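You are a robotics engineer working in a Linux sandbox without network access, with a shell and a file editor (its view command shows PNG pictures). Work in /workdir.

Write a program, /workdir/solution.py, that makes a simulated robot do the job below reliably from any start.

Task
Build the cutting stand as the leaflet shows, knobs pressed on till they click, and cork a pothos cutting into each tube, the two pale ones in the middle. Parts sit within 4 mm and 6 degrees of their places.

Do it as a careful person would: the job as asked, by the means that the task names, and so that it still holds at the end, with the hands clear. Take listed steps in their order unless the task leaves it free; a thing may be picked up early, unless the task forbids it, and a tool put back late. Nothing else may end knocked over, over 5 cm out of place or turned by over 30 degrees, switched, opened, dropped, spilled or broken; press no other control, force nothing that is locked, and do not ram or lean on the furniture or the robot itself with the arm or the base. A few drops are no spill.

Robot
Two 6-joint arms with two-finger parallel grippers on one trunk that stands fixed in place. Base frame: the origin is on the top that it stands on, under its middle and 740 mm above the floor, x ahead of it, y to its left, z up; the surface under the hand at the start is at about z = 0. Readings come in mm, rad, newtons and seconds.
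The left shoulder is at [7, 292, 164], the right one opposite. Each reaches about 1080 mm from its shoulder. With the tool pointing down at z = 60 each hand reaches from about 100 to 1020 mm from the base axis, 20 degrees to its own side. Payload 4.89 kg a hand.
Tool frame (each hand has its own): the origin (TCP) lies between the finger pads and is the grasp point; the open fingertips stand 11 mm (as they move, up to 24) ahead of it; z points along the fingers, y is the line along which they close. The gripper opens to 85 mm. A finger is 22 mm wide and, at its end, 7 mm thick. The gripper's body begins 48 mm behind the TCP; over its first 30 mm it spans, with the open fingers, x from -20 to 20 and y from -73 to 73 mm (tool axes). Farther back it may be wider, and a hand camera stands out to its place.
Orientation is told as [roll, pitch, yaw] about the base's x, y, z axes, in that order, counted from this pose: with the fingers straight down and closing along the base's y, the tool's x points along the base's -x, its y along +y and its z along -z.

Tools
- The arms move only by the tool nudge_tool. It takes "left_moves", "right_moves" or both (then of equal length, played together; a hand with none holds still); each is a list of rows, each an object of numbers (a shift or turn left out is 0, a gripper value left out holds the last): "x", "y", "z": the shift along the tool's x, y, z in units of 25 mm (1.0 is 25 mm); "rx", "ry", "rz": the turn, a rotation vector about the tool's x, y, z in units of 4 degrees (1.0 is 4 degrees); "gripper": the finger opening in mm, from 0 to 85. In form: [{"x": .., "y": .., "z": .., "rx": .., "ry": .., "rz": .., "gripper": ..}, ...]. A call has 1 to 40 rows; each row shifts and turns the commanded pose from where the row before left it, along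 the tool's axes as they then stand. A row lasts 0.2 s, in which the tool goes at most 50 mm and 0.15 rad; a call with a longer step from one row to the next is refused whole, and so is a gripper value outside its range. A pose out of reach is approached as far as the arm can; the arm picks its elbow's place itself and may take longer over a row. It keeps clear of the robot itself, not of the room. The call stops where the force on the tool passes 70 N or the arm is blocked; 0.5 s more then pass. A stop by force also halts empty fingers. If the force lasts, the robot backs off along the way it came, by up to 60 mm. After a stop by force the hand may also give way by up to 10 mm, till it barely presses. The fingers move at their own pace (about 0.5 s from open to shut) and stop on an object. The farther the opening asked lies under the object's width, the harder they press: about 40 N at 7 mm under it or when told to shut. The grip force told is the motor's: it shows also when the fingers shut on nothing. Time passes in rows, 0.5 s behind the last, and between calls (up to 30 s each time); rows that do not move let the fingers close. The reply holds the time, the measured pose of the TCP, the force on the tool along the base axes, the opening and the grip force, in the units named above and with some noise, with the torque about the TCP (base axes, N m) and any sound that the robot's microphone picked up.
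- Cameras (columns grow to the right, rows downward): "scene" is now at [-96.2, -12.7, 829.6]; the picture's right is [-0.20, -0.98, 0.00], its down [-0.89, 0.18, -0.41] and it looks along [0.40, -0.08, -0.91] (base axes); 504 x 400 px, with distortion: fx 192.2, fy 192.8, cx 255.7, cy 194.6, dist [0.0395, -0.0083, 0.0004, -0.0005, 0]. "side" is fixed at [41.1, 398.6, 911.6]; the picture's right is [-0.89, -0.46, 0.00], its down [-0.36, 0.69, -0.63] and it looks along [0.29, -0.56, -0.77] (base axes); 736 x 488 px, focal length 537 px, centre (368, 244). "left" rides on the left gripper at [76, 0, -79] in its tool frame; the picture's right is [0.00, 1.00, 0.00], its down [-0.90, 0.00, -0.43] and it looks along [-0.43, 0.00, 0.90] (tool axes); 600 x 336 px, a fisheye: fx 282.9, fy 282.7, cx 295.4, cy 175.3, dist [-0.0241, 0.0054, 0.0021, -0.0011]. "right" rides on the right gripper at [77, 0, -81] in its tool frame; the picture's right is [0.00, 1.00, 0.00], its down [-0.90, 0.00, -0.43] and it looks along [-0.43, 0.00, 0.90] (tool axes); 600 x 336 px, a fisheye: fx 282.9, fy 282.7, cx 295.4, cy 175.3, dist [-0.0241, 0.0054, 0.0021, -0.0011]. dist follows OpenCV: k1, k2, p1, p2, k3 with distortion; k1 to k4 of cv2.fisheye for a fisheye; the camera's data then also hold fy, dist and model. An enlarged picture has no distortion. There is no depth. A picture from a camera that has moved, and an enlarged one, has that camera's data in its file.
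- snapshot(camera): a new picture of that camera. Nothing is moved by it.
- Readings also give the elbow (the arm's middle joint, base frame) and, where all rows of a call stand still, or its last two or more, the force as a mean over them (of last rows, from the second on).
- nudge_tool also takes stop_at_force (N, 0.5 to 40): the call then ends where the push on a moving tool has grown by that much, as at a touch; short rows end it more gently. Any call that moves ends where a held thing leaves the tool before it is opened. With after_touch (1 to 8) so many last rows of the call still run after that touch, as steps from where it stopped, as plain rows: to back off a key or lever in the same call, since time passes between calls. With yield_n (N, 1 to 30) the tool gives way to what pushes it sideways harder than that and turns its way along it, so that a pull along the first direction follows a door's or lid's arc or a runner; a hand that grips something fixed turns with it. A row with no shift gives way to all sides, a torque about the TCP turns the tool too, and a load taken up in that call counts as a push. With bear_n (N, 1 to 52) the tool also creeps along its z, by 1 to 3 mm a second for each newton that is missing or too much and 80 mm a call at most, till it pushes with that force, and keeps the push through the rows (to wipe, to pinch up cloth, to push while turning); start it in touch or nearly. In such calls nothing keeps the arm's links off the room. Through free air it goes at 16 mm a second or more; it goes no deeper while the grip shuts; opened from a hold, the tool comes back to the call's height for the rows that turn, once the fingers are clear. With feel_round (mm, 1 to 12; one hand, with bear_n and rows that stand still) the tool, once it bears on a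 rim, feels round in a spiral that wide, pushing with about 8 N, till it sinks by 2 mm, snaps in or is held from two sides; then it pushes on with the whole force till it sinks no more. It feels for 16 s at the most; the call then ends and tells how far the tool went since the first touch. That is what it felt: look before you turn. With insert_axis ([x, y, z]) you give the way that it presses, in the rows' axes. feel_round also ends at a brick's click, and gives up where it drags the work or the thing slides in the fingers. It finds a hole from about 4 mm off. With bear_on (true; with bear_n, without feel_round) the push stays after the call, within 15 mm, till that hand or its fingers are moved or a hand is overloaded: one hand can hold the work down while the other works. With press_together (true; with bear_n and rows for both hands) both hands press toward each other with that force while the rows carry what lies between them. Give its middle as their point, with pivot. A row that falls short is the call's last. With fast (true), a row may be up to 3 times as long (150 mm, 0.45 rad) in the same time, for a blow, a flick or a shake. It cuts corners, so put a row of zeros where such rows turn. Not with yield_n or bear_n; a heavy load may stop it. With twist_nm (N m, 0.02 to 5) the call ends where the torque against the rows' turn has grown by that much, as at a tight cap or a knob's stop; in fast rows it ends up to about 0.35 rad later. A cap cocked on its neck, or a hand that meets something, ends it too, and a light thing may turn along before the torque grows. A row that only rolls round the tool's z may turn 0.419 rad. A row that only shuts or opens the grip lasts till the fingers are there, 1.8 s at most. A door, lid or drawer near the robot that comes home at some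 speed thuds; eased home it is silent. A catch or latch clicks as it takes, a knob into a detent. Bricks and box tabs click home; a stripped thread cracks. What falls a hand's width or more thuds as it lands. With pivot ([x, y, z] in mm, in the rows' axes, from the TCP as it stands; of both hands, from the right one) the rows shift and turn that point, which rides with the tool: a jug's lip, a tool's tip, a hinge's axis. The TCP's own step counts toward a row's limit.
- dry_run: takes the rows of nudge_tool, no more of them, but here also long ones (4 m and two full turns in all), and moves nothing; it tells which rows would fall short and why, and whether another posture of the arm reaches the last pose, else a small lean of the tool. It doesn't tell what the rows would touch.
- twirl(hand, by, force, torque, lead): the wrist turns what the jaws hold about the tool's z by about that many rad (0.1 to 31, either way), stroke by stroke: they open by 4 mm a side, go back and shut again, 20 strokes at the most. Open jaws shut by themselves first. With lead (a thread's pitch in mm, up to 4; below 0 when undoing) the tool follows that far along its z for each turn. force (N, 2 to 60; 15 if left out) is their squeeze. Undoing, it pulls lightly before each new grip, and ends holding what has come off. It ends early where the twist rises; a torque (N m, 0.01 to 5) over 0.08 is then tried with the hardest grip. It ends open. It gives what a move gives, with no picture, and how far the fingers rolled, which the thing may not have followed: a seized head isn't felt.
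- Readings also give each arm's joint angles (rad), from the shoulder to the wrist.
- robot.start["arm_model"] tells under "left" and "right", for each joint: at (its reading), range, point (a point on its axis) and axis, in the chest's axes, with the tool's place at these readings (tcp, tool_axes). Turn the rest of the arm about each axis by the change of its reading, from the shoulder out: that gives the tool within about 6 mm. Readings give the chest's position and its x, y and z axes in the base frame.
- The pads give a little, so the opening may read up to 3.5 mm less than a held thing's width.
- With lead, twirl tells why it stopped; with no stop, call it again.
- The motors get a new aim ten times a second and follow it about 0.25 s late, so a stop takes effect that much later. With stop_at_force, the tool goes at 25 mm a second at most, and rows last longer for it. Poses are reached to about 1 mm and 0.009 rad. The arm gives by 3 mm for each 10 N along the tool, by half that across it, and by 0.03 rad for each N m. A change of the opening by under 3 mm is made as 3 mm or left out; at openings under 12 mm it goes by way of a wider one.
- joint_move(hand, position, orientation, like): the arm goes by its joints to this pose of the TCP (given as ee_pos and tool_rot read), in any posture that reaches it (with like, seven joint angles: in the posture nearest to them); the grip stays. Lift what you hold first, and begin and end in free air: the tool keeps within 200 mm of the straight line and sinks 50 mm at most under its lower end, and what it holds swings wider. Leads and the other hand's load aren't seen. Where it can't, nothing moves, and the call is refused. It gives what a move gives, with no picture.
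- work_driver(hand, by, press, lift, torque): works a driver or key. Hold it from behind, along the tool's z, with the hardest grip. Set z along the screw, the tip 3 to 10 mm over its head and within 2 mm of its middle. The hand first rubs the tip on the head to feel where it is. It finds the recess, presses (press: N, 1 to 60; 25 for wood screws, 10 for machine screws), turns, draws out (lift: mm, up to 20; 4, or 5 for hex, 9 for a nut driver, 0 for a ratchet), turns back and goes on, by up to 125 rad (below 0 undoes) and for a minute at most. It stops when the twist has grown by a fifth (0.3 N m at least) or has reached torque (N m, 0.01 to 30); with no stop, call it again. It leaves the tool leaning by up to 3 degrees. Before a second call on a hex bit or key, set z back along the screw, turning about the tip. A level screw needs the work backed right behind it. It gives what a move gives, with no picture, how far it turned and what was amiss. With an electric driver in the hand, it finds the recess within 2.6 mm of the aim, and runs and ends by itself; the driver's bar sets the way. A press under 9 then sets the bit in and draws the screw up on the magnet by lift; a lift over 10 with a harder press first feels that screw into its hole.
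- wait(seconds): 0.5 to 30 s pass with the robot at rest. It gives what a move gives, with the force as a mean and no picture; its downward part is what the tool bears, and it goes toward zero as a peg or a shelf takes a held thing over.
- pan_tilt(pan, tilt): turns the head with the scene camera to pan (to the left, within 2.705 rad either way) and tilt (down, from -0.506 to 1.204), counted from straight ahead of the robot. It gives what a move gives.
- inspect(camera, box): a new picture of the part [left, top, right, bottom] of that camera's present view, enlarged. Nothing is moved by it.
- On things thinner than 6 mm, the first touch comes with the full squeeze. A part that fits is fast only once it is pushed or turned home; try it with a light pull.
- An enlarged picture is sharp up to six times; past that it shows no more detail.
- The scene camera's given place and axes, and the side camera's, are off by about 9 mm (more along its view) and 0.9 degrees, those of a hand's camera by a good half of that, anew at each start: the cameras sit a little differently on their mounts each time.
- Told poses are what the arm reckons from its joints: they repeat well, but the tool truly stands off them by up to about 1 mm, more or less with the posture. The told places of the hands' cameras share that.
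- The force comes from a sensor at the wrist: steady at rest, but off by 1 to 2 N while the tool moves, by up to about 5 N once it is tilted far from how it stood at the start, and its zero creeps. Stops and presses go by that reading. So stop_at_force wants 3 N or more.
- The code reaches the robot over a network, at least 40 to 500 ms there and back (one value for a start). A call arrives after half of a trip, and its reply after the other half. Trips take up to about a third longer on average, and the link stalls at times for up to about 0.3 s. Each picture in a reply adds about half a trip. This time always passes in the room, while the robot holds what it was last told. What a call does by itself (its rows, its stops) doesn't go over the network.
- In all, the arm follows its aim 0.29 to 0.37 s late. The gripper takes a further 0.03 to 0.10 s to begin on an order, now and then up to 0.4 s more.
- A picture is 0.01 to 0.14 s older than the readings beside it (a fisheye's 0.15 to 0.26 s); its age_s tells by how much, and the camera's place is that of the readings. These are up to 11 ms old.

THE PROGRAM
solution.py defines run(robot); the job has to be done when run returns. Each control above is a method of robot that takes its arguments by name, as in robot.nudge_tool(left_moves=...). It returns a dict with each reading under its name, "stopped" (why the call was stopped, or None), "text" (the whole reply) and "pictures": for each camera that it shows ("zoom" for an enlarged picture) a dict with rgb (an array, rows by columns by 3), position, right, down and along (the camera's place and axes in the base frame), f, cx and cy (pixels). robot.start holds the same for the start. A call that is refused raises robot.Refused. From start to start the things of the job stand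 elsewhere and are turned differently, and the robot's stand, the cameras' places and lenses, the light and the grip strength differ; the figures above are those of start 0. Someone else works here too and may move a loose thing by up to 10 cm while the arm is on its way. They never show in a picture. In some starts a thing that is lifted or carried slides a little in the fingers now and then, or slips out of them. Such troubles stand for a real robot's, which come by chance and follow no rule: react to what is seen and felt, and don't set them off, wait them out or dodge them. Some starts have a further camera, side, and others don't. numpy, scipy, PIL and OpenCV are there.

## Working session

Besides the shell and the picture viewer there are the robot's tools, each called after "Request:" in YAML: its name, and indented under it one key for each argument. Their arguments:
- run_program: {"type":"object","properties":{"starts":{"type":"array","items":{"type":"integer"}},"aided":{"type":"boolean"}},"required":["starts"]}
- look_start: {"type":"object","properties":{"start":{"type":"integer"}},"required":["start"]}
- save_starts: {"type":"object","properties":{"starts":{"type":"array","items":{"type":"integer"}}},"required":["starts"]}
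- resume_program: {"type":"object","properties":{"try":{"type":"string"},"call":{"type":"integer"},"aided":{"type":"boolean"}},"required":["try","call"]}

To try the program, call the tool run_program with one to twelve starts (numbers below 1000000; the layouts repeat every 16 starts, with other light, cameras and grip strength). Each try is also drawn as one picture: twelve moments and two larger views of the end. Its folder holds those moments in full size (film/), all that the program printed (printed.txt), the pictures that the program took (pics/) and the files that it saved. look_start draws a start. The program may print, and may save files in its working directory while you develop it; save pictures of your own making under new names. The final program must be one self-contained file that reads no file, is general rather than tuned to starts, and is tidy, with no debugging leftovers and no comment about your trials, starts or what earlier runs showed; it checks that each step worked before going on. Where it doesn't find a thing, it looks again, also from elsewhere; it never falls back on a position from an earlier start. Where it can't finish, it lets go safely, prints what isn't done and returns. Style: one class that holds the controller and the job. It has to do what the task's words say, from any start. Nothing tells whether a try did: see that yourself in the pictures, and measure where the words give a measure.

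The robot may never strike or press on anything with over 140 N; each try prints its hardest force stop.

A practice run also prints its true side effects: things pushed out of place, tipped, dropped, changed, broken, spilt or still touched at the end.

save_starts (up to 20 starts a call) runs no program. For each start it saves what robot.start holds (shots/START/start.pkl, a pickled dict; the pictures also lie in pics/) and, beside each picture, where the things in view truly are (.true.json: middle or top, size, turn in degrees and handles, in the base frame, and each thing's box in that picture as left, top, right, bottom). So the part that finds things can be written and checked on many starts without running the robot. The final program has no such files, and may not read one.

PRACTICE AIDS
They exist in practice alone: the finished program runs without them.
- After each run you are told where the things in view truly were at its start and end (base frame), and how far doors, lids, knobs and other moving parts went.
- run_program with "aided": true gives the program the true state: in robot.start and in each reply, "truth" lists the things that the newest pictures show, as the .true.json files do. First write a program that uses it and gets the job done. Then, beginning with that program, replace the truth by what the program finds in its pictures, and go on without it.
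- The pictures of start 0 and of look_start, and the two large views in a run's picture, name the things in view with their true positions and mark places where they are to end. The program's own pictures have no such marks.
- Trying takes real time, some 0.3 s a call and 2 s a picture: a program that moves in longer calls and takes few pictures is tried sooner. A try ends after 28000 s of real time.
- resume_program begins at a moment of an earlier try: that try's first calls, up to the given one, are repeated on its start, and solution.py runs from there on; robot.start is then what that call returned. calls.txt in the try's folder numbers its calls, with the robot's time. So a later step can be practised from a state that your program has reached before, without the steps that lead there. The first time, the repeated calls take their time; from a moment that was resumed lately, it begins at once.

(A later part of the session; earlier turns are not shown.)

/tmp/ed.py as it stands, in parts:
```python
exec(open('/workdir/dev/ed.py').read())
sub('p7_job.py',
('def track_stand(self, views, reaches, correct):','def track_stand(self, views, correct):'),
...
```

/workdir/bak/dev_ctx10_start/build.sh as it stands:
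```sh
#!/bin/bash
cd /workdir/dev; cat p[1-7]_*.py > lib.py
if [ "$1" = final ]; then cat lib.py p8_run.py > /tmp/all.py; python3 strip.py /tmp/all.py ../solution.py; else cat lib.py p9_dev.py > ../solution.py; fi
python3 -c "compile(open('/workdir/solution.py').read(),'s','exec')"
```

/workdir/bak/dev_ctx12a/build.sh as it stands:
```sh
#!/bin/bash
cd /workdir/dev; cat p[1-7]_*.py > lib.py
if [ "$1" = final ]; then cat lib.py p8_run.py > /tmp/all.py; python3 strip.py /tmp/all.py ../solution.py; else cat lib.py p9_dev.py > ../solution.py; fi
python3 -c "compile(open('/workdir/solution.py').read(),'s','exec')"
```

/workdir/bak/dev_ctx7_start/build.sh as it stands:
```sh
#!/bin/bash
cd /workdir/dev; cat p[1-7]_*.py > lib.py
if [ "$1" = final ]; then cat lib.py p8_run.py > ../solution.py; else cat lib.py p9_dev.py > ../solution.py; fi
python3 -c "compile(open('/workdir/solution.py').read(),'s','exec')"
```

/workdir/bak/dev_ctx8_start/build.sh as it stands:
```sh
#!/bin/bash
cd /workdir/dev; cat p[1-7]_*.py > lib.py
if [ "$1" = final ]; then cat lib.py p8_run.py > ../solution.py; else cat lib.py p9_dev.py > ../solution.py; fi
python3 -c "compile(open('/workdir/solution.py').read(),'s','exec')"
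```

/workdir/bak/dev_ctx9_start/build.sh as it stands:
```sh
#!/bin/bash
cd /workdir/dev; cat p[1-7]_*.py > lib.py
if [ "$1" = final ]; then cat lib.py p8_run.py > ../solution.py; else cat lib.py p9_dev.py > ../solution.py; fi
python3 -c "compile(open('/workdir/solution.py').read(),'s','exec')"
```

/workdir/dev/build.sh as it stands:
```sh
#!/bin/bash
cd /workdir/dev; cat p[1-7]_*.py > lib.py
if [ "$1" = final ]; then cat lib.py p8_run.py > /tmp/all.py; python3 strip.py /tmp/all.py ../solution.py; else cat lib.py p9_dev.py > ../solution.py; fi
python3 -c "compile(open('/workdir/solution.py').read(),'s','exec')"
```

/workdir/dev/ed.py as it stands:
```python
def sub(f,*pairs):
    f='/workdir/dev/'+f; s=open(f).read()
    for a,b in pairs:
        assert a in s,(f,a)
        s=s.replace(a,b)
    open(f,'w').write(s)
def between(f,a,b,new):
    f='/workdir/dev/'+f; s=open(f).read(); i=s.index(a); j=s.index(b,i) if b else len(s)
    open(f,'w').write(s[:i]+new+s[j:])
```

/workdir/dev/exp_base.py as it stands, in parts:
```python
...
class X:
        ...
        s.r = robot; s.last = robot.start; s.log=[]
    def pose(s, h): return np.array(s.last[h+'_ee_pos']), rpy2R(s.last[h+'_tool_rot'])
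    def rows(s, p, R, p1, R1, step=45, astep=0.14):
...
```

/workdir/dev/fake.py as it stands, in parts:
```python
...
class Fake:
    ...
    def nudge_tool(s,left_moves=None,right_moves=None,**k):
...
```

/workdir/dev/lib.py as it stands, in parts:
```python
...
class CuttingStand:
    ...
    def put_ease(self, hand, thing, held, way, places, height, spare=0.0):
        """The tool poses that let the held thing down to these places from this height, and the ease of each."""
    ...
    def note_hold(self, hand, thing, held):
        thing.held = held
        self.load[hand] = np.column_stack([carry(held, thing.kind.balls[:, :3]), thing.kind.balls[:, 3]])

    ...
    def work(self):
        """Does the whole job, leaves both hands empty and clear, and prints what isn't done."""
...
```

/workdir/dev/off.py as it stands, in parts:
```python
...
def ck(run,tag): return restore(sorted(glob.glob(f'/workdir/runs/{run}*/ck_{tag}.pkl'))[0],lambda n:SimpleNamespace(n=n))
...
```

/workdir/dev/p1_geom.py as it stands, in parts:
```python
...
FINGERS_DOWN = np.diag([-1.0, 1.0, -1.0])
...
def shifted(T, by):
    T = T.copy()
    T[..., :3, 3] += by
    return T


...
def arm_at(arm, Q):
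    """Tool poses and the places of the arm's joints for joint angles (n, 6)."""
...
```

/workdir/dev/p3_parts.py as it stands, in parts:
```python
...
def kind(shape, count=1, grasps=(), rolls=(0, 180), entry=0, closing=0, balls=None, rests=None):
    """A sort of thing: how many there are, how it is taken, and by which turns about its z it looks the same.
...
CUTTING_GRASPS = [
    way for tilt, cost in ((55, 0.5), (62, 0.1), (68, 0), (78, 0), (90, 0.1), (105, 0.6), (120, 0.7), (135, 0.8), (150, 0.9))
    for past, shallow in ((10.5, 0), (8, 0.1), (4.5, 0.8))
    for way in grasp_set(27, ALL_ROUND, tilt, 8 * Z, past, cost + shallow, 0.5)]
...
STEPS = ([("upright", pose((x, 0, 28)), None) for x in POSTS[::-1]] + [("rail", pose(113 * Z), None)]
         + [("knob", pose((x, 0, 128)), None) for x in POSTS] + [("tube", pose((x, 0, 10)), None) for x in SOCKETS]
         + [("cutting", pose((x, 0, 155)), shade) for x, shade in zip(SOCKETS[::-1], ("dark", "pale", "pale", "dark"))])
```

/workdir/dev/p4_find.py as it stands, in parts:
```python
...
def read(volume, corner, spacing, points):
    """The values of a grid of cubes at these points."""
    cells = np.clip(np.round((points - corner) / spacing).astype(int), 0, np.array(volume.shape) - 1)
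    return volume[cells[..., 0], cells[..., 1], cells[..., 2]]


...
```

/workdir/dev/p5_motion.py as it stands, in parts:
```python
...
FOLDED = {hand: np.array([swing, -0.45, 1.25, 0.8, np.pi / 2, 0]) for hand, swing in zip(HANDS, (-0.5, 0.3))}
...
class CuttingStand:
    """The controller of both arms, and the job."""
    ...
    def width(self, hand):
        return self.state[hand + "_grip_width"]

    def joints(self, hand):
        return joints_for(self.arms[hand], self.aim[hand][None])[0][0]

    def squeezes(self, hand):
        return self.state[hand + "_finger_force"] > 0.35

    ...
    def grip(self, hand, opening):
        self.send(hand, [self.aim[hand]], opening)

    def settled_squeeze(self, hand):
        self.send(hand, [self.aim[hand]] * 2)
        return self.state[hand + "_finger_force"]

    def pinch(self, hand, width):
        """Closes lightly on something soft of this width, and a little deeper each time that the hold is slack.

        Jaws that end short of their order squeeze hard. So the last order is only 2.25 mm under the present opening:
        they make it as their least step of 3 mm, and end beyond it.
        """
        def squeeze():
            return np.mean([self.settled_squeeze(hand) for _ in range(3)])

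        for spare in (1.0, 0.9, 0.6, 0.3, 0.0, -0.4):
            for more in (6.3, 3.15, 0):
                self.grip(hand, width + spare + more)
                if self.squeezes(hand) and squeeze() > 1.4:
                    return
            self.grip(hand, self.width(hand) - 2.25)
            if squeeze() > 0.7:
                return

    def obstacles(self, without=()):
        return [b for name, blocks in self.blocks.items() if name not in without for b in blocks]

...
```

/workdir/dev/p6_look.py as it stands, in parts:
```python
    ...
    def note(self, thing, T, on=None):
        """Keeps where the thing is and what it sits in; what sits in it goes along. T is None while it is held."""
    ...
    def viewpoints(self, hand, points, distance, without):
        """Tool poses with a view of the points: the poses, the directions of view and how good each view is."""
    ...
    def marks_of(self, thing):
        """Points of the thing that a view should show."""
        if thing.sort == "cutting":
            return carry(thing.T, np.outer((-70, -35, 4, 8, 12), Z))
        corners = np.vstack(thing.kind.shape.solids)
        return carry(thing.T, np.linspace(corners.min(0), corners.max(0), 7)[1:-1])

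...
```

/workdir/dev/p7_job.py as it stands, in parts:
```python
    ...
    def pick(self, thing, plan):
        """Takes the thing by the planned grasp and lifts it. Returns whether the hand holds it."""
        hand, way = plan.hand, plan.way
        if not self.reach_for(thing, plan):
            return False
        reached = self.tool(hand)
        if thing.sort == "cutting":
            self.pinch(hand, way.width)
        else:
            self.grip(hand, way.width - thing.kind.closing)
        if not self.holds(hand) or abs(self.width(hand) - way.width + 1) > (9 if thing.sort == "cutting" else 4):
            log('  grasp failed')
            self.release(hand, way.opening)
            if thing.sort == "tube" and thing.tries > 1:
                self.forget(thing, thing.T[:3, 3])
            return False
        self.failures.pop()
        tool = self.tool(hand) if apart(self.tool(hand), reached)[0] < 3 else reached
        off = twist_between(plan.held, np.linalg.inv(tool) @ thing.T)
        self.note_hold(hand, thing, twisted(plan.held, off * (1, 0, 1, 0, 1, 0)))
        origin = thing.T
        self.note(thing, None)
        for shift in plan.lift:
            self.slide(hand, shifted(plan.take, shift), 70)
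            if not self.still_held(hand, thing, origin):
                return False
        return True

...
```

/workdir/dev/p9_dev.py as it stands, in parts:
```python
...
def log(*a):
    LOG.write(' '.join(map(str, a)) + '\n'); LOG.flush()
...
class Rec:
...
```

```bash
cd /workdir && cat > dev/turned.py <<'EOF'
# turn of each held cutting (see hold) with the grip width and force logged during the insertion
import glob,re,sys,numpy as np
for pre in sys.argv[1:]:
  for r in sorted(glob.glob('runs/%s_*'%pre)):
    out=[];cur=None
    for l in open(r+'/log.txt'):
        m=re.match(r'\s+reach (\w+) \d+ (\w)\w+ w (\d+).*tilt (\d+) \(.*\|z \S+ \S+ (\S+?)\|',l)
        if m: cur=dict(h=m[2],tilt=m[4],w=None,f=None,seen=0,lying=float(m[5])<-0.7) if m[1]=='cutting' and m[3]=='27' else None
        m=re.match(r'\s+#\d+ (\w) 1 \{\} .* w (\S+) (\S+)',l)
        if m and cur and m[1]==cur['h'] and float(m[2])<27: cur['w'],cur['f']=m[2],m[3]
        m=re.match(r'\s+see hold (\d) \S+ \[(.*?)\]',l)
        if m and cur and not cur['seen']:
            cur['seen']=1; v=[float(x) for x in m[2].split()]
            if cur['lying']: out.append('%s%s %s/%s:%d%s'%(cur['h'],cur['tilt'],cur['w'],cur['f'],round(v[4]),'' if m[1]!='1' else '?'))
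    print(r[5:],'  '.join(out))
EOF
python dev/turned.py 047 049 057 058 063 067; grep -c 'left the tool' runs/067_*/log.txt; cat dev/off.py | head -60
```

```text
047_start41 r68 24.1/1.8:12  l62 24.5/3.1:0  l78 24.1/3.1:-1  r68 24.1/2.7:-6
047_start42 l62 24.4/1.7:0  r68 23.5/2.8:0  r78 24.4/2.0:1  r62 23.5/14.5:-1
047_start43 l62 23.9/2.1:0  r62 23.9/2.9:1  r78 23.6/2.7:4  l62 23.9/1.5:0?
047_start48 l62 24.8/2.2:0  r68 22.4/23.6:0  l62 24.0/2.2:0  r62 24.0/2.7:0
049_start65 l68 23.9/2.1:0  r68 23.9/2.0:0  r68 23.7/1.2:0
049_start66 r78 24.0/2.1:-1  r78 23.5/1.7:0  r62 24.0/1.4:0  r62 24.0/2.3:0
049_start68 l78 25.2/4.8:0  l68 24.8/4.0:14  l68 24.1/0.9:0  r78 24.1/0.9:0  r62 24.8/3.0:1
049_start70 
049_start76 r62 23.7/2.3:0  r68 24.0/1.0:2  r78 24.0/2.1:0  r68 24.0/2.1:0  r68 23.7/3.8:0
049_start79 r62 24.9/1.6:0  r68 23.9/2.5:0  r62 23.9/0.6:25  l62 23.6/1.2:10
057_start67 l62 25.2/2.4:-1  r68 24.8/1.9:0  l62 24.8/3.7:0?
057_start69 
057_start70 r62 24.8/1.5:0  r78 24.8/1.4:1  r62 25.2/2.1:-4
057_start77 l62 24.8/1.5:-1  r78 24.0/1.9:-1  l68 24.8/1.8:-6  r62 24.8/1.6:0
057_start78 r62 24.5/1.6:0  r68 24.8/2.0:0  l68 24.8/3.0:0?  l68 24.8/2.1:0?
057_start79 r62 24.9/1.1:0  r68 23.9/1.3:0  r62 24.9/1.5:9  r62 24.3/3.8:0
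058_start64 l62 24.5/2.3:-1  r68 24.8/1.3:0  l62 24.8/1.6:3  r62 25.2/1.6:4
058_start69 r55 24.8/1.6:13  r62 24.8/1.5:2  r78 24.8/2.6:0
058_start71 r62 25.6/2.0:1  r68 24.0/2.5:0  r78 24.8/1.0:-7
058_start72 
058_start73 l68 24.8/2.0:14  l62 24.0/3.4:1  l78 24.0/0.9:0  r62 24.8/2.0:0
058_start81 l68 25.2/1.6:0  r62 24.9/1.6:1  r62 25.2/1.4:5
063_start72 l62 25.6/1.1:0  r78 25.6/0.5:3  r78 24.1/1.5:-1  r62 25.2/0.8:0
063_start73 l68 24.8/0.9:9  l78 24.0/2.2:-1  r62 24.0/1.4:-1
063_start74 l68 24.8/1.0:0  r68 24.8/1.7:0  r78 24.8/1.1:0  r62 25.5/0.5:26  r62 25.5/0.9:1
063_start82 r78 24.7/11.5:-1  r78 24.7/0.6:-1  r62 24.7/1.0:-1  r62 25.1/0.8:0
063_start83 l62 25.2/2.0:0  r68 25.2/0.1:1  l68 25.2/0.4:0
063_start92 r62 25.2/1.3:0  r68 25.5/1.3:13  r68 25.5/2.2:14  r68 25.2/0.9:0
067_start128 l62 26.1/1.5:2  r68 25.7/1.0:0  l62 25.1/1.0:0  r62 25.1/1.3:-6
067_start129 l68 25.5/1.2:28  r62 25.5/0.1:26  r62 26.0/1.4:28  r62 25.5/0.8:27  r62 26.0/1.1:25  r62 25.5/2.1:1  r62 25.5/1.1:13  r62 25.2/1.0:-1
067_start132 l78 25.6/0.8:0  l55 25.2/1.0:0  r78 25.2/0.9:0  r62 25.6/1.7:7
067_start133 r62 25.2/1.2:0  r62 25.2/1.3:27  l68 25.2/1.2:0  r62 25.2/1.4:-1
067_start134 l62 25.3/0.8:-1  r68 25.6/1.6:2  r62 25.9/0.9:28  r62 25.6/0.4:1
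067_start135 r62 24.8/0.9:26  r62 24.8/0.9:24  r62 25.2/0.9:29  l78 25.2/0.6:5  r62 24.8/1.5:25  r62 24.8/1.3:36  r62 24.8/0.5:24  r62 25.6/0.6:24  r62 25.6/0.5:15  r68 25.2/1.2:24  r62 24.8/1.7:2  l62 25.2/1.6:0?
runs/067_start128/log.txt:2
runs/067_start129/log.txt:2
runs/067_start132/log.txt:2
runs/067_start133/log.txt:0
runs/067_start134/log.txt:2
runs/067_start135/log.txt:2
# offline preamble: loads the built program
import sys; sys.path.insert(0,'/workdir/dev')
exec(compile(open('/workdir/solution.py').read(),'/workdir/solution.py','exec'))
from mont import mont
from data import *
LOG=sys.stdout
def show(view,gamma=0.7): return (255*(np.clip(view.rgb[...,::-1],0,255)/255.)**gamma*(0.6+0.4*view.seen[...,None])).astype('u1').copy()
def dots(im,uv,col,sc=1):
    for u in np.round((uv+0.5)*sc-0.5).astype(int):
        if 0<=u[0]<im.shape[1] and 0<=u[1]<im.shape[0]: im[u[1],u[0]]=col
def replies(run):
    out=[]; f=open(sorted(glob.glob(f'/workdir/runs/{run}*/replies.pkl'))[0],'rb')
    try:
        while 1: out.append(pickle.load(f))
    except EOFError: return out
def ck(run,tag): return restore(sorted(glob.glob(f'/workdir/runs/{run}*/ck_{tag}.pkl'))[0],lambda n:SimpleNamespace(n=n))
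def reshoot(job,R,n,without=()):
    i=[k for k,e in enumerate(R) if e[0]==n][0]; _,name,k,rep=R[i]
    j=max(q for q in range(i) if R[q][1]=='nudge_tool'); job.state=R[j][3]; job.aim={h:job.tool(h) for h in HANDS}
    job.robot=SimpleNamespace(inspect=lambda **kw:rep,n=n); return job.shoot(k['camera'],without)
def shots(R,a,b): return [n for n,name,k,r in R if name=='inspect' and a<=n<=b]
def tr(R,n,word): return [(t['centre'],t['yaw'],t['tilt']) for e in R if e[0]==n for t in e[3].get('truth',[]) if word in t['name']]
def draw(im,v,shape,T,col=(0,255,0)):
    dots(im,project(v,outline(shape,T,v,3)[0])[0],col); return im
def pic(R,n,size=450):
    r=[e for e in R if e[0]==n][0][3]; im=r['pictures']['zoom']['rgb'][...,::-1].copy()
    im=(255*(im/255.)**0.7).astype('u1'); cv2.putText(im,str(n),(10,30),0,1,(0,0,255),2); return cv2.resize(im,(size,size),interpolation=cv2.INTER_AREA)
def grid(ims,cols=4,out='/workdir/v/a.png'):
    ims=list(ims)
    while len(ims)%cols: ims.append(ims[0]*0)
    cv2.imwrite(out,np.vstack([np.hstack(ims[i:i+cols]) for i in range(0,len(ims),cols)]))
class End(Exception): pass
class Replay:
    """feeds recorded replies after call n; raises End after call `until`"""
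    class Refused(Exception): pass
    def __init__(s,R,n,until=1e9): s.R={e[0]:e for e in R}; s.n=n; s.until=until
    def __getattr__(s,name):
        def call(**k):
            if s.n+1>s.until or s.n+1 not in s.R: raise End(name,k)
            s.n+=1; e=s.R[s.n]
            if e[1]!=name or set(e[2])!=set(k): raise End('differs',s.n,name,e[1])
            return e[3]
        return call
def replay(run,tag,until=1e9):
    R=replies(run); job=ck(run,tag); job.robot=Replay(R,job.robot.n,until); return job,R
```

```bash
cd /workdir; cat > dev/script.py <<'EOF'
job=CuttingStand(Rec(robot,0))
class Done(Exception): pass
def pinch(hand,width):
    rng=np.random.default_rng(1)
    def go(rows): return robot.nudge_tool(**{hand+'_moves':rows})
    W=hand+'_grip_width'; F=hand+'_finger_force'
    go([{'gripper':35}])
    for gap in [2.25]*18+[2.55]*18+[2.85]*14:
        top=float(rng.uniform(26.7,27.5))
        go([{'gripper':top+3.2+float(rng.choice([0,1]))}]); r=go([{'gripper':top}]); w0=r[W]; l0=r['stopped']
        r=go([{'gripper':round(w0-gap,2)}]); seq=[r]
        for k in range(3): seq.append(go([{}]))
        log('EXP %.2f %.1f'%(gap,w0),'l'*bool(l0)+'L' if any(x['stopped'] for x in seq) else 'l' if l0 else '-','%.1f/%.1f %.1f'%(seq[0][W],seq[0][F],seq[-1][W]),'%.1f'%np.mean([x[F] for x in seq[1:]]))
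    go([{'gripper':40}])
    raise Done
job.pinch=pinch
try: job.work()
except Done: pass
EOF
dev/build.sh
```

```text
(no output)
```

Request:
run_program:
  starts: [74,82,83,134,135]
  aided: true

```text
start 74: the program ran to its end; ended at 618 s after 362 calls; force stops 0; side effects: none; picture: runs/068_start74/film.png
truly, at the start (base frame, mm): stand plinth middle [354.0, -77.0, 14.0], turned -99.0 degrees; wooden upright middle [469.0, 33.0, 9.0], turned 90.0 degrees; wooden upright middle [469.0, -153.0, 9.0], turned -90.0 degrees; tube rail middle [229.0, -70.0, 8.0], turned -89.0 degrees; glass tube middle [232.0, 187.0, 79.0], turned 98.0 degrees; glass tube middle [287.0, 194.0, 79.0], turned 98.0 degrees; glass tube middle [343.0, 202.0, 79.0], turned 98.0 degrees; glass tube middle [398.0, 209.0, 79.0], turned 98.0 degrees; dark pothos cutting middle [167.0, -154.0, 19.0], turned -46.0 degrees; pale pothos cutting middle [145.0, -140.0, 20.0], turned 38.0 degrees; pale pothos cutting middle [453.0, -483.0, 12.0], turned 167.0 degrees; dark pothos cutting middle [601.0, -250.0, 16.0], turned 140.0 degrees; brass knob middle [84.0, 203.0, 12.0], turned -26.0 degrees; brass knob middle [113.0, -50.0, 12.0], turned 47.0 degrees; board stack leaflet middle [628.0, 510.0, 133.0], turned -90.0 degrees; cutting stand leaflet middle [620.0, -32.0, 133.0], turned -94.0 degrees
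truly, at the end (base frame, mm): stand plinth middle [354.0, -77.0, 14.0], turned -99.0 degrees; wooden upright middle [469.0, 33.0, 9.0], turned 90.0 degrees; wooden upright middle [469.0, -153.0, 9.0], turned -90.0 degrees; tube rail middle [229.0, -70.0, 8.0], turned -89.0 degrees; glass tube middle [232.0, 187.0, 79.0], turned 98.0 degrees; glass tube middle [287.0, 194.0, 79.0], turned 98.0 degrees; glass tube middle [343.0, 202.0, 79.0], turned 98.0 degrees; glass tube middle [398.0, 209.0, 79.0], turned 98.0 degrees; dark pothos cutting middle [167.0, -155.0, 19.0], turned -48.0 degrees; pale pothos cutting middle [145.0, -140.0, 20.0], turned 38.0 degrees; pale pothos cutting middle [453.0, -483.0, 12.0], turned 167.0 degrees; dark pothos cutting middle [601.0, -250.0, 16.0], turned 140.0 degrees; brass knob middle [84.0, 203.0, 12.0], turned -26.0 degrees; brass knob middle [113.0, -50.0, 12.0], turned 47.0 degrees; cutting holder middle [354.0, -320.0, 51.0], turned -90.0 degrees; tube holder middle [315.0, 198.0, 21.0], turned -82.0 degrees

start 82: the program ran to its end; ended at 516 s after 363 calls; force stops 0; side effects: none; picture: runs/068_start82/film.png
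truly, at the start (base frame, mm): stand plinth middle [362.0, -53.0, 14.0], turned -87.0 degrees; wooden upright middle [458.0, 42.0, 9.0], turned 97.0 degrees; wooden upright middle [484.0, -117.0, 9.0], turned -83.0 degrees; tube rail middle [206.0, -24.0, 8.0], turned -93.0 degrees; glass tube middle [361.0, 229.0, 79.0], turned 87.0 degrees; glass tube middle [417.0, 226.0, 79.0], turned 87.0 degrees; glass tube middle [473.0, 224.0, 79.0], turned 87.0 degrees; glass tube middle [529.0, 221.0, 79.0], turned 87.0 degrees; dark pothos cutting middle [196.0, -24.0, 30.0], turned -139.0 degrees; pale pothos cutting middle [149.0, -172.0, 19.0], turned 46.0 degrees; pale pothos cutting middle [547.0, -376.0, 11.0], turned 169.0 degrees; dark pothos cutting middle [505.0, -414.0, 26.0], turned 103.0 degrees; brass knob middle [254.0, 196.0, 12.0], turned 152.0 degrees; brass knob middle [109.0, 197.0, 12.0], turned 109.0 degrees; cutting stand leaflet middle [629.0, -53.0, 133.0], turned -88.0 degrees; tube holder middle [445.0, 225.0, 21.0], turned -93.0 degrees
truly, at the end (base frame, mm): stand plinth middle [362.0, -53.0, 14.0], turned -87.0 degrees; wooden upright middle [458.0, 42.0, 9.0], turned 97.0 degrees; wooden upright middle [484.0, -117.0, 9.0], turned -83.0 degrees; tube rail middle [206.0, -24.0, 8.0], turned -93.0 degrees; glass tube middle [361.0, 229.0, 79.0], turned 87.0 degrees; glass tube middle [417.0, 226.0, 79.0], turned 87.0 degrees; glass tube middle [473.0, 224.0, 79.0], turned 87.0 degrees; glass tube middle [529.0, 221.0, 79.0], turned 87.0 degrees; dark pothos cutting middle [199.0, -29.0, 30.0], turned -139.0 degrees; pale pothos cutting middle [149.0, -172.0, 19.0], turned 46.0 degrees; pale pothos cutting middle [547.0, -376.0,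 11.0], turned 169.0 degrees; dark pothos cutting middle [505.0, -414.0, 26.0], turned 103.0 degrees; brass knob middle [254.0, 196.0, 12.0], turned 152.0 degrees; brass knob middle [109.0, 197.0, 12.0], turned 109.0 degrees; cutting holder middle [354.0, -320.0, 51.0], turned -90.0 degrees; tube holder middle [445.0, 225.0, 21.0], turned -93.0 degrees

start 83: the program ran to its end; ended at 525 s after 362 calls; force stops 0; side effects: none; picture: runs/068_start83/film.png
truly, at the start (base frame, mm): stand plinth middle [351.0, 20.0, 14.0], turned -80.0 degrees; wooden upright middle [495.0, 94.0, 9.0], turned 93.0 degrees; wooden upright middle [479.0, -93.0, 9.0], turned -93.0 degrees; tube rail middle [231.0, 27.0, 8.0], turned -89.0 degrees; glass tube middle [302.0, 292.0, 79.0], turned 107.0 degrees; glass tube middle [356.0, 309.0, 79.0], turned 107.0 degrees; glass tube middle [409.0, 325.0, 79.0], turned 107.0 degrees; glass tube middle [463.0, 342.0, 79.0], turned 107.0 degrees; dark pothos cutting middle [113.0, -241.0, 14.0], turned -83.0 degrees; pale pothos cutting middle [313.0, -220.0, 101.0], turned -175.0 degrees; pale pothos cutting middle [418.0, -340.0, 12.0], turned 124.0 degrees; dark pothos cutting middle [118.0, -124.0, 14.0], turned 104.0 degrees; brass knob middle [179.0, 344.0, 12.0], turned -160.0 degrees; brass knob middle [131.0, 160.0, 12.0], turned 31.0 degrees; tube holder middle [382.0, 317.0, 21.0], turned -73.0 degrees; spacer batten middle [496.0, 530.0, 10.0], turned -180.0 degrees
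truly, at the end (base frame, mm): stand plinth middle [351.0, 20.0, 14.0], turned -80.0 degrees; wooden upright middle [495.0, 94.0, 9.0], turned 93.0 degrees; wooden upright middle [479.0, -93.0, 9.0], turned -93.0 degrees; tube rail middle [231.0, 27.0, 8.0], turned -89.0 degrees; glass tube middle [302.0, 292.0, 79.0], turned 107.0 degrees; glass tube middle [356.0, 309.0, 79.0], turned 107.0 degrees; glass tube middle [409.0, 325.0, 79.0], turned 107.0 degrees; glass tube middle [463.0, 342.0, 79.0], turned 107.0 degrees; dark pothos cutting middle [113.0, -241.0, 14.0], turned -83.0 degrees; pale pothos cutting middle [313.0, -220.0, 101.0], turned -175.0 degrees; pale pothos cutting middle [418.0, -340.0, 12.0], turned 124.0 degrees; dark pothos cutting middle [116.0, -124.0, 14.0], turned 104.0 degrees; brass knob middle [179.0, 344.0, 12.0], turned -160.0 degrees; brass knob middle [131.0, 160.0, 12.0], turned 31.0 degrees; cutting holder middle [354.0, -220.0, 51.0], turned -90.0 degrees

start 134: the program ran to its end; ended at 518 s after 362 calls; force stops 0; side effects: none; picture: runs/068_start134/film.png
truly, at the start (base frame, mm): stand plinth middle [368.0, -77.0, 14.0], turned -90.0 degrees; wooden upright middle [490.0, 39.0, 9.0], turned 91.0 degrees; wooden upright middle [473.0, -107.0, 9.0], turned -88.0 degrees; tube rail middle [221.0, -21.0, 8.0], turned -83.0 degrees; glass tube middle [312.0, 195.0, 79.0], turned 89.0 degrees; glass tube middle [368.0, 194.0, 79.0], turned 89.0 degrees; glass tube middle [424.0, 193.0, 79.0], turned 89.0 degrees; glass tube middle [480.0, 191.0, 79.0], turned 89.0 degrees; dark pothos cutting middle [153.0, -11.0, 19.0], turned -115.0 degrees; pale pothos cutting middle [358.0, -154.0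, 36.0], turned -78.0 degrees; pale pothos cutting middle [483.0, -331.0, 101.0], turned -158.0 degrees; dark pothos cutting middle [192.0, -271.0, 14.0], turned 125.0 degrees; brass knob middle [224.0, 226.0, 12.0], turned -137.0 degrees; brass knob middle [107.0, -109.0, 12.0], turned -120.0 degrees; cutting stand leaflet middle [628.0, -60.0, 133.0], turned -90.0 degrees; board stack leaflet middle [628.0, 510.0, 133.0], turned -90.0 degrees
truly, at the end (base frame, mm): stand plinth middle [368.0, -77.0, 14.0], turned -90.0 degrees; wooden upright middle [490.0, 39.0, 9.0], turned 91.0 degrees; wooden upright middle [473.0, -107.0, 9.0], turned -89.0 degrees; tube rail middle [221.0, -21.0, 8.0], turned -83.0 degrees; glass tube middle [312.0, 195.0, 79.0], turned 89.0 degrees; glass tube middle [368.0, 194.0, 79.0], turned 89.0 degrees; glass tube middle [424.0, 193.0, 79.0], turned 89.0 degrees; glass tube middle [480.0, 191.0, 79.0], turned 89.0 degrees; dark pothos cutting middle [153.0, -11.0, 19.0], turned -115.0 degrees; pale pothos cutting middle [385.0, -156.0, 40.0], turned -125.0 degrees; pale pothos cutting middle [483.0, -331.0, 101.0], turned -158.0 degrees; dark pothos cutting middle [192.0, -271.0, 14.0], turned 125.0 degrees; brass knob middle [224.0, 226.0, 12.0], turned -137.0 degrees; brass knob middle [107.0, -109.0, 12.0], turned -120.0 degrees; cutting holder middle [383.0, -354.0, 51.0], turned -76.0 degrees; cutting stand leaflet middle [628.0, -60.0, 133.0], turned -90.0 degrees

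start 135: the program ran to its end; ended at 514 s after 362 calls; force stops 0; side effects: none; picture: runs/068_start135/film.png
truly, at the start (base frame, mm): stand plinth middle [335.0, 19.0, 14.0], turned -87.0 degrees; wooden upright middle [467.0, 133.0, 9.0], turned 87.0 degrees; wooden upright middle [467.0, -56.0, 9.0], turned -96.0 degrees; tube rail middle [168.0, 72.0, 8.0], turned 102.0 degrees; glass tube middle [304.0, 277.0, 79.0], turned 93.0 degrees; glass tube middle [360.0, 280.0, 79.0], turned 93.0 degrees; glass tube middle [416.0, 283.0, 79.0], turned 93.0 degrees; glass tube middle [472.0, 286.0, 79.0], turned 93.0 degrees; dark pothos cutting middle [123.0, 87.0, 19.0], turned -114.0 degrees; pale pothos cutting middle [201.0, -110.0, 28.0], turned -103.0 degrees; pale pothos cutting middle [404.0, -233.0, 101.0], turned -156.0 degrees; dark pothos cutting middle [448.0, -341.0, 14.0], turned 128.0 degrees; brass knob middle [186.0, 358.0, 12.0], turned 96.0 degrees; brass knob middle [240.0, 355.0, 12.0], turned -135.0 degrees; board stack leaflet middle [628.0, 610.0, 133.0], turned -90.0 degrees; cutting stand leaflet middle [624.0, 34.0, 133.0], turned -91.0 degrees
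truly, at the end (base frame, mm): stand plinth middle [335.0, 19.0, 14.0], turned -87.0 degrees; wooden upright middle [467.0, 133.0, 9.0], turned 87.0 degrees; wooden upright middle [467.0, -56.0, 9.0], turned -96.0 degrees; tube rail middle [168.0, 75.0, 8.0], turned 103.0 degrees; glass tube middle [304.0, 277.0, 79.0], turned 93.0 degrees; glass tube middle [360.0, 280.0, 79.0], turned 93.0 degrees; glass tube middle [416.0, 283.0, 79.0], turned 93.0 degrees; glass tube middle [472.0, 286.0, 79.0], turned 93.0 degrees; dark pothos cutting middle [123.0, 87.0, 19.0], turned -114.0 degrees; pale pothos cutting middle [203.0, -110.0, 23.0], turned 81.0 degrees; pale pothos cutting middle [404.0, -233.0, 101.0], turned -156.0 degrees; dark pothos cutting middle [448.0, -341.0, 14.0], turned 128.0 degrees; brass knob middle [186.0, 358.0, 12.0], turned 96.0 degrees; brass knob middle [240.0, 355.0, 12.0], turned -135.0 degrees; cutting holder middle [306.0, -260.0, 51.0], turned -74.0 degrees; cutting stand leaflet middle [624.0, 34.0, 133.0], turned -91.0 degrees
```

```bash
cd /workdir && python - <<'EOF'
import glob,collections
for r in sorted(glob.glob('runs/068_*')):
    print(r[5:]); d=collections.defaultdict(list)
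    for l in open(r+'/log.txt'):
        if l.startswith('EXP'):
            _,gap,w0,L,first,w,f=l.split(); pk=float(first.split('/')[1])
            d[gap].append('%s:%s%s%s'%(w0[1:],f,L.strip('-'),'(%s)'%first if pk>5 else ''))
    for g,v in d.items(): print(' ',g,*v)
EOF
```

```text
068_start134
  2.25 7.2:1.4 6.9:1.5 7.5:1.4 7.2:1.5 7.5:1.6 7.5:1.8 7.2:2.1 7.2:1.9 6.9:2.1 7.5:1.6 7.2:2.0 6.9:2.3 6.9:2.0 7.5:1.3 7.2:1.6 7.5:1.4 7.2:1.5 6.9:1.7
  2.55 7.5:1.4 8.2:1.1 7.2:1.6 7.2:1.7 7.5:1.0 8.2:1.0 6.9:1.8 7.2:1.5 6.9:1.5L 8.2:1.5 7.2:1.4 7.5:1.1 7.2:1.7 7.5:1.3 7.2:1.7 7.5:1.3 7.2:1.7 7.5:1.0
  2.85 7.2:1.4 7.5:1.4 7.2:0.0 7.2:0.0 6.9:0.1 6.9:0.1 6.9:0.1 6.9:0.0 6.9:0.1 6.9:0.0 8.2:0.1 6.9:0.0 8.2:0.0 6.9:0.1
068_start135
  2.25 7.3:1.1 6.9:1.2 7.3:0.7 7.3:0.6 7.5:0.7 6.9:1.3 7.3:0.9 7.5:1.0 6.9:1.1 7.3:1.3 7.3:1.2 6.9:1.6 7.3:1.2 7.3:1.1 6.9:1.1 7.9:0.8 7.3:1.1 7.5:0.5
  2.55 6.9:1.0 7.3:1.1 7.3:1.1 7.5:0.7 7.5:1.0 7.3:1.1 6.5:1.4L 6.9:1.7L 6.9:1.3 6.9:1.9 6.9:0.5L 7.3:1.0 7.3:1.1 7.5:0.9 6.9:1.7 7.9:0.7 7.3:1.2 7.3:1.1
  2.85 6.9:2.1 7.3:0.7 7.5:0.7 6.9:1.2 7.3:1.1 7.5:0.8 7.5:0.6 6.9:1.2 7.3:1.0 7.5:0.9 7.5:0.8 6.9:1.2 7.3:1.0 7.5:0.6
068_start74
  2.25 7.2:1.2 6.8:1.4 7.2:1.2 6.8:1.4 7.2:1.5 7.5:1.3 6.8:1.3 7.2:1.2 6.8:1.7 7.2:1.3 6.8:1.6 7.2:1.1 6.8:1.0L 6.8:1.8 7.2:1.3 7.5:1.2 7.2:0.7 6.8:1.2
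  2.55 7.2:1.0 7.5:1.2 7.2:1.6 7.5:1.3 7.5:1.0 7.2:1.5 6.8:1.4 7.2:1.1 6.8:1.7 7.2:1.3 7.5:0.8 8.0:1.0 7.2:1.1 7.5:0.8 6.8:1.4 7.2:1.5 7.5:0.8 6.8:1.5
  2.85 7.2:1.1 7.5:1.1 7.2:1.3 7.5:1.2 6.8:1.2 7.2:1.5 7.5:1.3 6.8:1.5 7.2:1.1 7.5:1.0 7.2:1.3 7.5:1.1 7.5:0.7 7.2:1.2
068_start82
  2.25 7.4:1.2 7.0:1.2L 7.4:1.5 7.7:1.0 8.1:1.0 7.4:0.5L 7.0:1.2 7.0:0.9L 7.4:1.5 7.0:1.3L 7.4:1.1L 7.4:1.8 7.0:1.3L 7.0:1.8 7.4:1.4 7.7:1.3 7.4:1.7 7.7:1.4
  2.55 7.0:1.6 7.4:1.3 7.0:2.0 7.4:1.2 7.7:1.2 8.1:0.7 6.2:2.3 7.0:1.8 7.0:2.2 7.4:1.6 7.7:1.4 8.1:1.2 7.4:1.5 7.7:1.4 7.0:2.0 7.7:1.1 7.7:1.3 7.4:1.4
  2.85 7.0:1.9 7.4:1.7 7.7:1.1 7.0:2.1 7.4:1.5 7.0:1.9 7.4:1.4 7.0:2.0 7.4:1.5 7.7:1.2 8.1:1.1 7.4:1.7 7.7:1.4 7.0:1.5
068_start83
  2.25 7.2:0.9 6.8:1.3L 7.5:1.1 6.8:1.7 7.2:1.3 6.8:1.0L 7.2:1.2 7.5:0.9 6.8:1.7 7.2:1.8 6.8:1.2 6.5:1.9 7.2:1.5 7.5:1.1 6.8:1.6 7.2:1.3 7.5:1.2 6.8:1.4
  2.55 7.2:1.0 7.5:0.8 7.2:1.3 7.5:1.4 7.5:1.0 7.2:1.6 6.5:2.1 7.2:2.0 6.5:2.0 7.2:1.7 7.5:1.0 7.5:1.0 7.2:1.4 7.5:1.0 6.8:1.9 7.2:1.6 7.5:1.1 6.8:1.3
  2.85 7.2:1.3 7.5:1.1 7.2:1.3 7.5:1.3 6.8:1.7 7.2:1.5 7.5:1.2 6.8:1.6 7.2:1.1 7.5:1.1 6.8:1.7 7.5:1.2 7.5:1.2 7.2:1.5
```

```bash
cd /workdir && cat > /tmp/e.py <<'EOF'
exec(open('dev/ed.py').read())
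between('p5_motion.py','    def pinch(self','    def obstacles(self','''    def pinch(self, hand, width, force):
        """Closes lightly on something soft of this width, and a little deeper each time that this force isn't reached.

        Jaws that end short of their order squeeze hard. So the last order is only 2.6 mm under the present opening:
        they make it as their least step of 3 mm, and still get there against the load.
        """
        def squeeze():
            return np.mean([self.settled_squeeze(hand) for _ in range(3)])

        for spare in (0.1, -0.2, -0.5, -0.8):
            for more in (6.3, 3.15, 0):
                self.grip(hand, width + spare + more)
                if self.squeezes(hand) and squeeze() > 1.4:
                    return
            self.grip(hand, self.width(hand) - 2.6)
            if squeeze() > force:
                return

''')
sub('p7_job.py',('self.pinch(hand, way.width)','self.pinch(hand, way.width, min(1.1 + 0.1 * thing.tries, 1.6))'))
EOF
cat dev/ed.py; python /tmp/e.py; grep -n -A22 'def pinch' dev/p5_motion.py | tail -8; echo "CuttingStand(Rec(robot,0)).work()" > dev/script.py; dev/build.sh; sed -n 1,60p dev/sim.py; sed -n '1010,1022p' runs/067_start135/calls.txt
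```

```text
def sub(f,*pairs):
    f='/workdir/dev/'+f; s=open(f).read()
    for a,b in pairs:
        assert a in s,(f,a)
        s=s.replace(a,b)
    open(f,'w').write(s)
def between(f,a,b,new):
    f='/workdir/dev/'+f; s=open(f).read(); i=s.index(a); j=s.index(b,i) if b else len(s)
    open(f,'w').write(s[:i]+new+s[j:])
102-            if squeeze() > force:
103-                return
104-
105-    def obstacles(self, without=()):
106-        return [b for name, blocks in self.blocks.items() if name not in without for b in blocks]
107-
108-    def obstacles_for(self, hand, without=()):
109-        """What a hand has to keep clear of while the other arm is at rest."""
# kinematic simulation of the whole job with perfect perception: python3 dev/sim.py LAYOUT... ; exec it with NOMAIN=1 for world()
exec(open('/workdir/dev/off.py').read())
from fake import Fake
WORLDS=pickle.load(open('/workdir/dev/worlds.pkl','rb'))
class KFake(Fake):
    n=0
    def nudge_tool(s,**k):
        st=Fake.nudge_tool(s,**k); st['stopped']=None; st['text']=''; s.n+=1
        if 'stop_at_force' in k and s.touch: st['stopped']=None
        return st
    touch=False
class Sim(CuttingStand):
    grab=None
    def shoot(s,*a,**k): return None
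    def in_place(s,*a): return True
    def follow(s,*a): pass
    def track_stand(s,*a): return True
    def see_hold(s,*a): return 0
    def hold_agrees(s,*a): return True
    def seated(s,*a): return True
    def check_cuttings(s,steps): return [x for x in steps if not s.fitted(*x[:2])]
    def take_stock(s): pass
    def search(s,sort,enough,looks=0): return enough()
    def examine(s,hand,thing): s.examined=thing; return True
    def reach_for(s,thing,plan): s.grab=plan.way.width; return CuttingStand.reach_for(s,thing,plan)
    def squeezes(s,hand): return s.width(hand)<s.grab-1
    def grip(s,hand,opening):
        CuttingStand.grip(s,hand,max(opening,s.grab-2))
    def let_down(s,hand,thing,put,feel):
        s.park(other(hand)); s.slide(hand,put); return True
def world(s,cls=None):
    job=(cls or Sim)(KFake(s)); w=WORLDS[s]; job.blocks.update(w['blocks']); job.blocks['unseen']=[]
    for sort,T,shade in w['things']:
        t=job.add(sort,T,shade) if sort not in ('holder','rack','plinth') or not setattr(job,sort,job.add(sort,T)) and False else None
    return job
def checkpoint(*a): pass
def listing(*a): pass
if 'NOMAIN' not in globals():
    import io,contextlib
    for s in map(int,sys.argv[1:]):
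        t0=time.time(); LOG=open(f'/tmp/sim{s}.txt','w'); job=world(s); out=io.StringIO()
        with contextlib.redirect_stdout(out): job.work()
        L=open(f'/tmp/sim{s}.txt').read()
        print(s,'%.0fs'%(time.time()-t0),'aside',L.count('ASIDE'),'rake',L.count('RAKE'),'shove',L.count('SHOVE'),'noway',L.count('no way'),'notbrought',L.count('not brought'),'noput',L.count('no put'),'|',out.getvalue().replace('Not done: the ','').replace(" mm from the plinth's middle.\n",'; ')[:150],flush=True)
1010 2590.6 s nudge_tool
1011 2600.8 s nudge_tool
1012 2605.0 s nudge_tool
1013 2606.2 s nudge_tool
1014 2606.3 s inspect
1015 2608.4 s nudge_tool
1016 2609.4 s nudge_tool
1017 2614.1 s nudge_tool
1018 2615.3 s nudge_tool
1019 2616.9 s nudge_tool
1020 2617.1 s inspect
1021 2622.5 s nudge_tool
1022 2622.7 s inspect
```

```bash
cd /workdir && cat > /tmp/t.py <<'EOF'
NOMAIN=1
exec(open('dev/sim.py').read())
job=ck('067_start135','s11')
thing=[t for t in job.things if t.name=='cutting 27'][0]
held=np.eye(4); held[:3]=np.array([0.4678, -0.0, -0.8838, 7.7904, -0.0, -1.0, 0.0, 0.0, -0.8838, 0.0, -0.4678, 17.1945]).reshape(3,4)
job.note_hold('left',thing,held); job.note(thing,None)
job.state['left_grip_width']=25
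seat=STEPS[-1][1]; places=job.plinth.T@seat@thing.kind.rolls
way=[w for w in CUTTING_GRASPS if w.opening==49][0]
job.rest=dict(FOLDED)
puts,room=job.put_ease('left',thing,held,way,places,102,-1.5)
def setpose(h,T):
    job.aim[h]=T; job.state[h+'_ee_pos']=T[:3,3]; job.state[h+'_tool_rot']=Rotation.from_matrix(T[:3,:3]@FINGERS_DOWN.T).as_euler('xyz')
for i in np.flatnonzero(room>-5):
    T=shifted(puts[i],102*Z); setpose('left',T); setpose('right',arm_at(job.arms['right'],FOLDED['right'][None])[0][0])
    job.rest['left']=job.joints('left'); thing.T=T@held
    poses,ways,merit=job.viewpoints('right',job.marks_of(thing),190,[thing.name])
    m=merit-0.7*(ways@thing.T[:3,2])**2
    print(i,T[:3,3].round(),T[:3,2].round(2),room[i].round(2),len(poses),(m>0).sum(),m.max().round(2), merit.max().round(2), (-ways[:,2]).min().round(2))
    job.rest=dict(FOLDED)
EOF
python /tmp/t.py
```

```text
7 [328. -83. 272.] [ 0.84  0.28 -0.47] 1.04 84 73 0.54 0.92 0.24
9 [332. -88. 272.] [ 0.59  0.66 -0.47] 1.1 8 8 0.43 0.82 0.74
10 [334. -90. 272.] [ 0.4   0.79 -0.47] 1.59 1 1 0.23 0.41 0.5Traceback (most recent call last):
  File "/tmp/t.py", line 19, in <module>
    print(i,T[:3,3].round(),T[:3,2].round(2),room[i].round(2),len(poses),(m>0).sum(),m.max().round(2), merit.max().round(2), (-ways[:,2]).min().round(2))
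                                                                                     ~~~~~^^
    return umr_maximum(a, axis, None, out, keepdims, initial, where)
ValueError: zero-size array to reduction operation maximum which has no identity
```

```bash
cd /workdir && grep -n '^def ' dev/p4_find.py | tr '\n' ' '; awk '/^def fit_cutting|^def stem_share|^def fit_stem/{p=1} /^def fit_tube|^def find_tubes|^def find_walls/{p=0} p' dev/p4_find.py
```

```text
9:def ground(area, z=0.0): 18:def around(place, radius): 22:def unseen_share(views): 27:def matches(shape, views, area=TABLE, turns=None, height=0.0, count=1): 54:def middle_of(shape, T): 58:def fit_part(shape, T, views, reaches=(8, 4, 2)): 68:def locate(shape, views, count=1, heights=(0,), **search): 76:def distinct(shape, found): 84:def directions(count): 91:def read(volume, corner, spacing, points): 97:def rod_freedom(T): 101:def other_way_up(T, length): 105:def bore_seen(T, views): 118:def fit_knob(T, views): 127:def roundness(T, view): 142:def fit_tube(T, views): 155:def tube_at_rest(T): 165:def tube_matches(views, area): 182:def find_tubes(views, area): 188:def cutting_matches(views, area, top=125): 213:def leafiness(T, views): 220:def stem_share(T, views): 228:def fit_cutting(T, views, firmness=0.0): 238:def fit_stem(T, views): 245:def fit_corked(T, views): 256:def fit_standing(T, views): 262:def same_cutting(A, B): 270:def find_cuttings(views, area, known, holes=(), mouths=()): 285:def shade_of(T, views): 295:def find_walls(views, farthest): def stem_share(T, views):
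    """How much of the stem shows as a thin green line in these views; a stretch that leaves cover doesn't count."""
    stem = [stem_marks(T, view, 1) for view in views]
    error, weight = np.concatenate([mark_errors(m, T)[0] for m in stem]), np.concatenate([m.weight for m in stem])
    green = np.concatenate([tint(m.view, "green", project(m.view, carry(T, m.local))[0]) for m in stem])
    return float((np.sum(weight * (np.abs(error) < 6)) + 1) / (np.sum(1 - green * (1 - weight)) + 3))


def fit_cutting(T, views, firmness=0.0):
    """The pose that lays the cork's outline and the stem on the views, and how well all agrees, from 0 to 1."""
    anchor = T
    for reach in (8, 5, 3, 2):
        T, _ = fit(CORK, T, views, rod_freedom(T), [reach], stem_marks, firmness, anchor)
    inside = tint_at(views, "cork", carry(T, lathe((-6, 5), (4, 9), (12, 9), sides=6)))[0].mean()
    edges = max(fit(CORK, T, views, FIXED, [2])[1], 0)
    return T, float(np.sqrt(stem_share(T, views) * inside * (0.4 + 0.6 * edges) * min(1, 0.1 + 1.2 * leafiness(T, views))))


def fit_stem(T, views):
    """As fit_cutting, by the stem alone, for a cutting whose cork the fingers hide; every view that shows it must agree."""
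    T, _ = fit(None, T, views, np.kron(np.eye(2), T[:3, :2]), (14, 10, 6, 4, 2), stem_marks, 3.0)
    shares = sorted(stem_share(T, [view]) for view in views)
    return T, float(np.mean(shares) * shares[len(shares) > 2])


def fit_corked(T, views):
    """As fit_cutting, for a cutting whose cork is in a hole or perched on its rim, with its stem out of sight."""
    fits = [fit(HEAD, shifted(T, height * Z), views, FREE[:, :3], (5, 3, 2), firmness=3.0) for height in (0, 6.5, 13)]
    log('    heights', [(round(s, 2), round(F[2, 3] - T[2, 3])) for F, s in fits])
    T, edges = max(fits[:1] + [found for found in fits if found[0][2, 3] > T[2, 3] + 5],
                   key=lambda found: found[1] + 0.1 * ramp(found[0][2, 3] - T[2, 3], 5, 9))
    inside = tint_at(views, "cork", carry(T, lathe((5, 7), (11, 7), sides=6)))[0].mean()
    log('    corked', round(edges, 2), round(inside, 2), round(leafiness(T, views), 2))
    return T, float(np.sqrt(inside * (0.3 + 0.7 * max(edges, 0))) * leafiness(T, views))


def fit_standing(T, views):
    """As fit_cutting, for a cutting in a hole of the holder: its cork hardly shows on the pine, but its stem and leaves do."""
    T, _ = fit(HEAD, T, views, np.kron(np.eye(2), T[:3, :2]), (4, 3, 2), stem_marks, 10.0)
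    return T, leafiness(T, views) * stem_share(T, views)


def same_cutting(A, B):
    """Whether two poses lean on the same cork or the same stem."""
    off = A[:3, 3] - B[:3, 3] + 6 * (A[:3, 2] - B[:3, 2])
    stem = carry(np.linalg.inv(B) @ A, np.outer((-30, -55, -80), Z))
    astray = np.linalg.norm(stem - np.outer(np.clip(stem[:, 2], -95, 60), Z), axis=1)
    return np.linalg.norm(off * (1, 1, 0.6)) < (19 if angle_between(A[:3, 2], B[:3, 2]) > 35 else 24) or np.median(astray) < 9


def find_cuttings(views, area, known, holes=(), mouths=()):
    """The cuttings that aren't at the known poses, as (agreement, pose), best first.

    They are sought in the area, in these holes of the holder and in these mouths of tubes.
    """
    kept = [(1, T) for T in known]
    fits = [fit_cutting(T, views)[::-1] for _, T in cutting_matches(views, area)[:32]]
    for fitter, places in ((fit_standing, holes), (fit_corked, [*holes, *mouths])):
        fits += [fitter(T, views)[::-1] for T in places if tint_at(views, "green", carry(T, 50 * Z))[1] > 1]
    for score, T in sorted(fits, key=lambda match: -match[0]):
        if score > 0.4 and not any(same_cutting(T, better) for _, better in kept):
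            kept.append((score, T))
    return kept[len(known):]


def shade_of(T, views):
    """Whether the cutting is dark or pale, by the hue of its stem and its leaves."""
    local = np.vstack([np.outer(np.arange(-80, -20, 0.5), Z), lathe((45, 4), (55, 10), (55, 20), (70, 10), sides=12)])
    votes = [[1.0]]
    for view in views:
        uv, seen = sighted(view, carry(T, local))
        votes.append(tint(view, "dark", uv)[seen & (tint(view, "green", uv) > 0.8)])
    return "dark" if np.mean(np.concatenate(votes)) > 0.5 else "pale"
```

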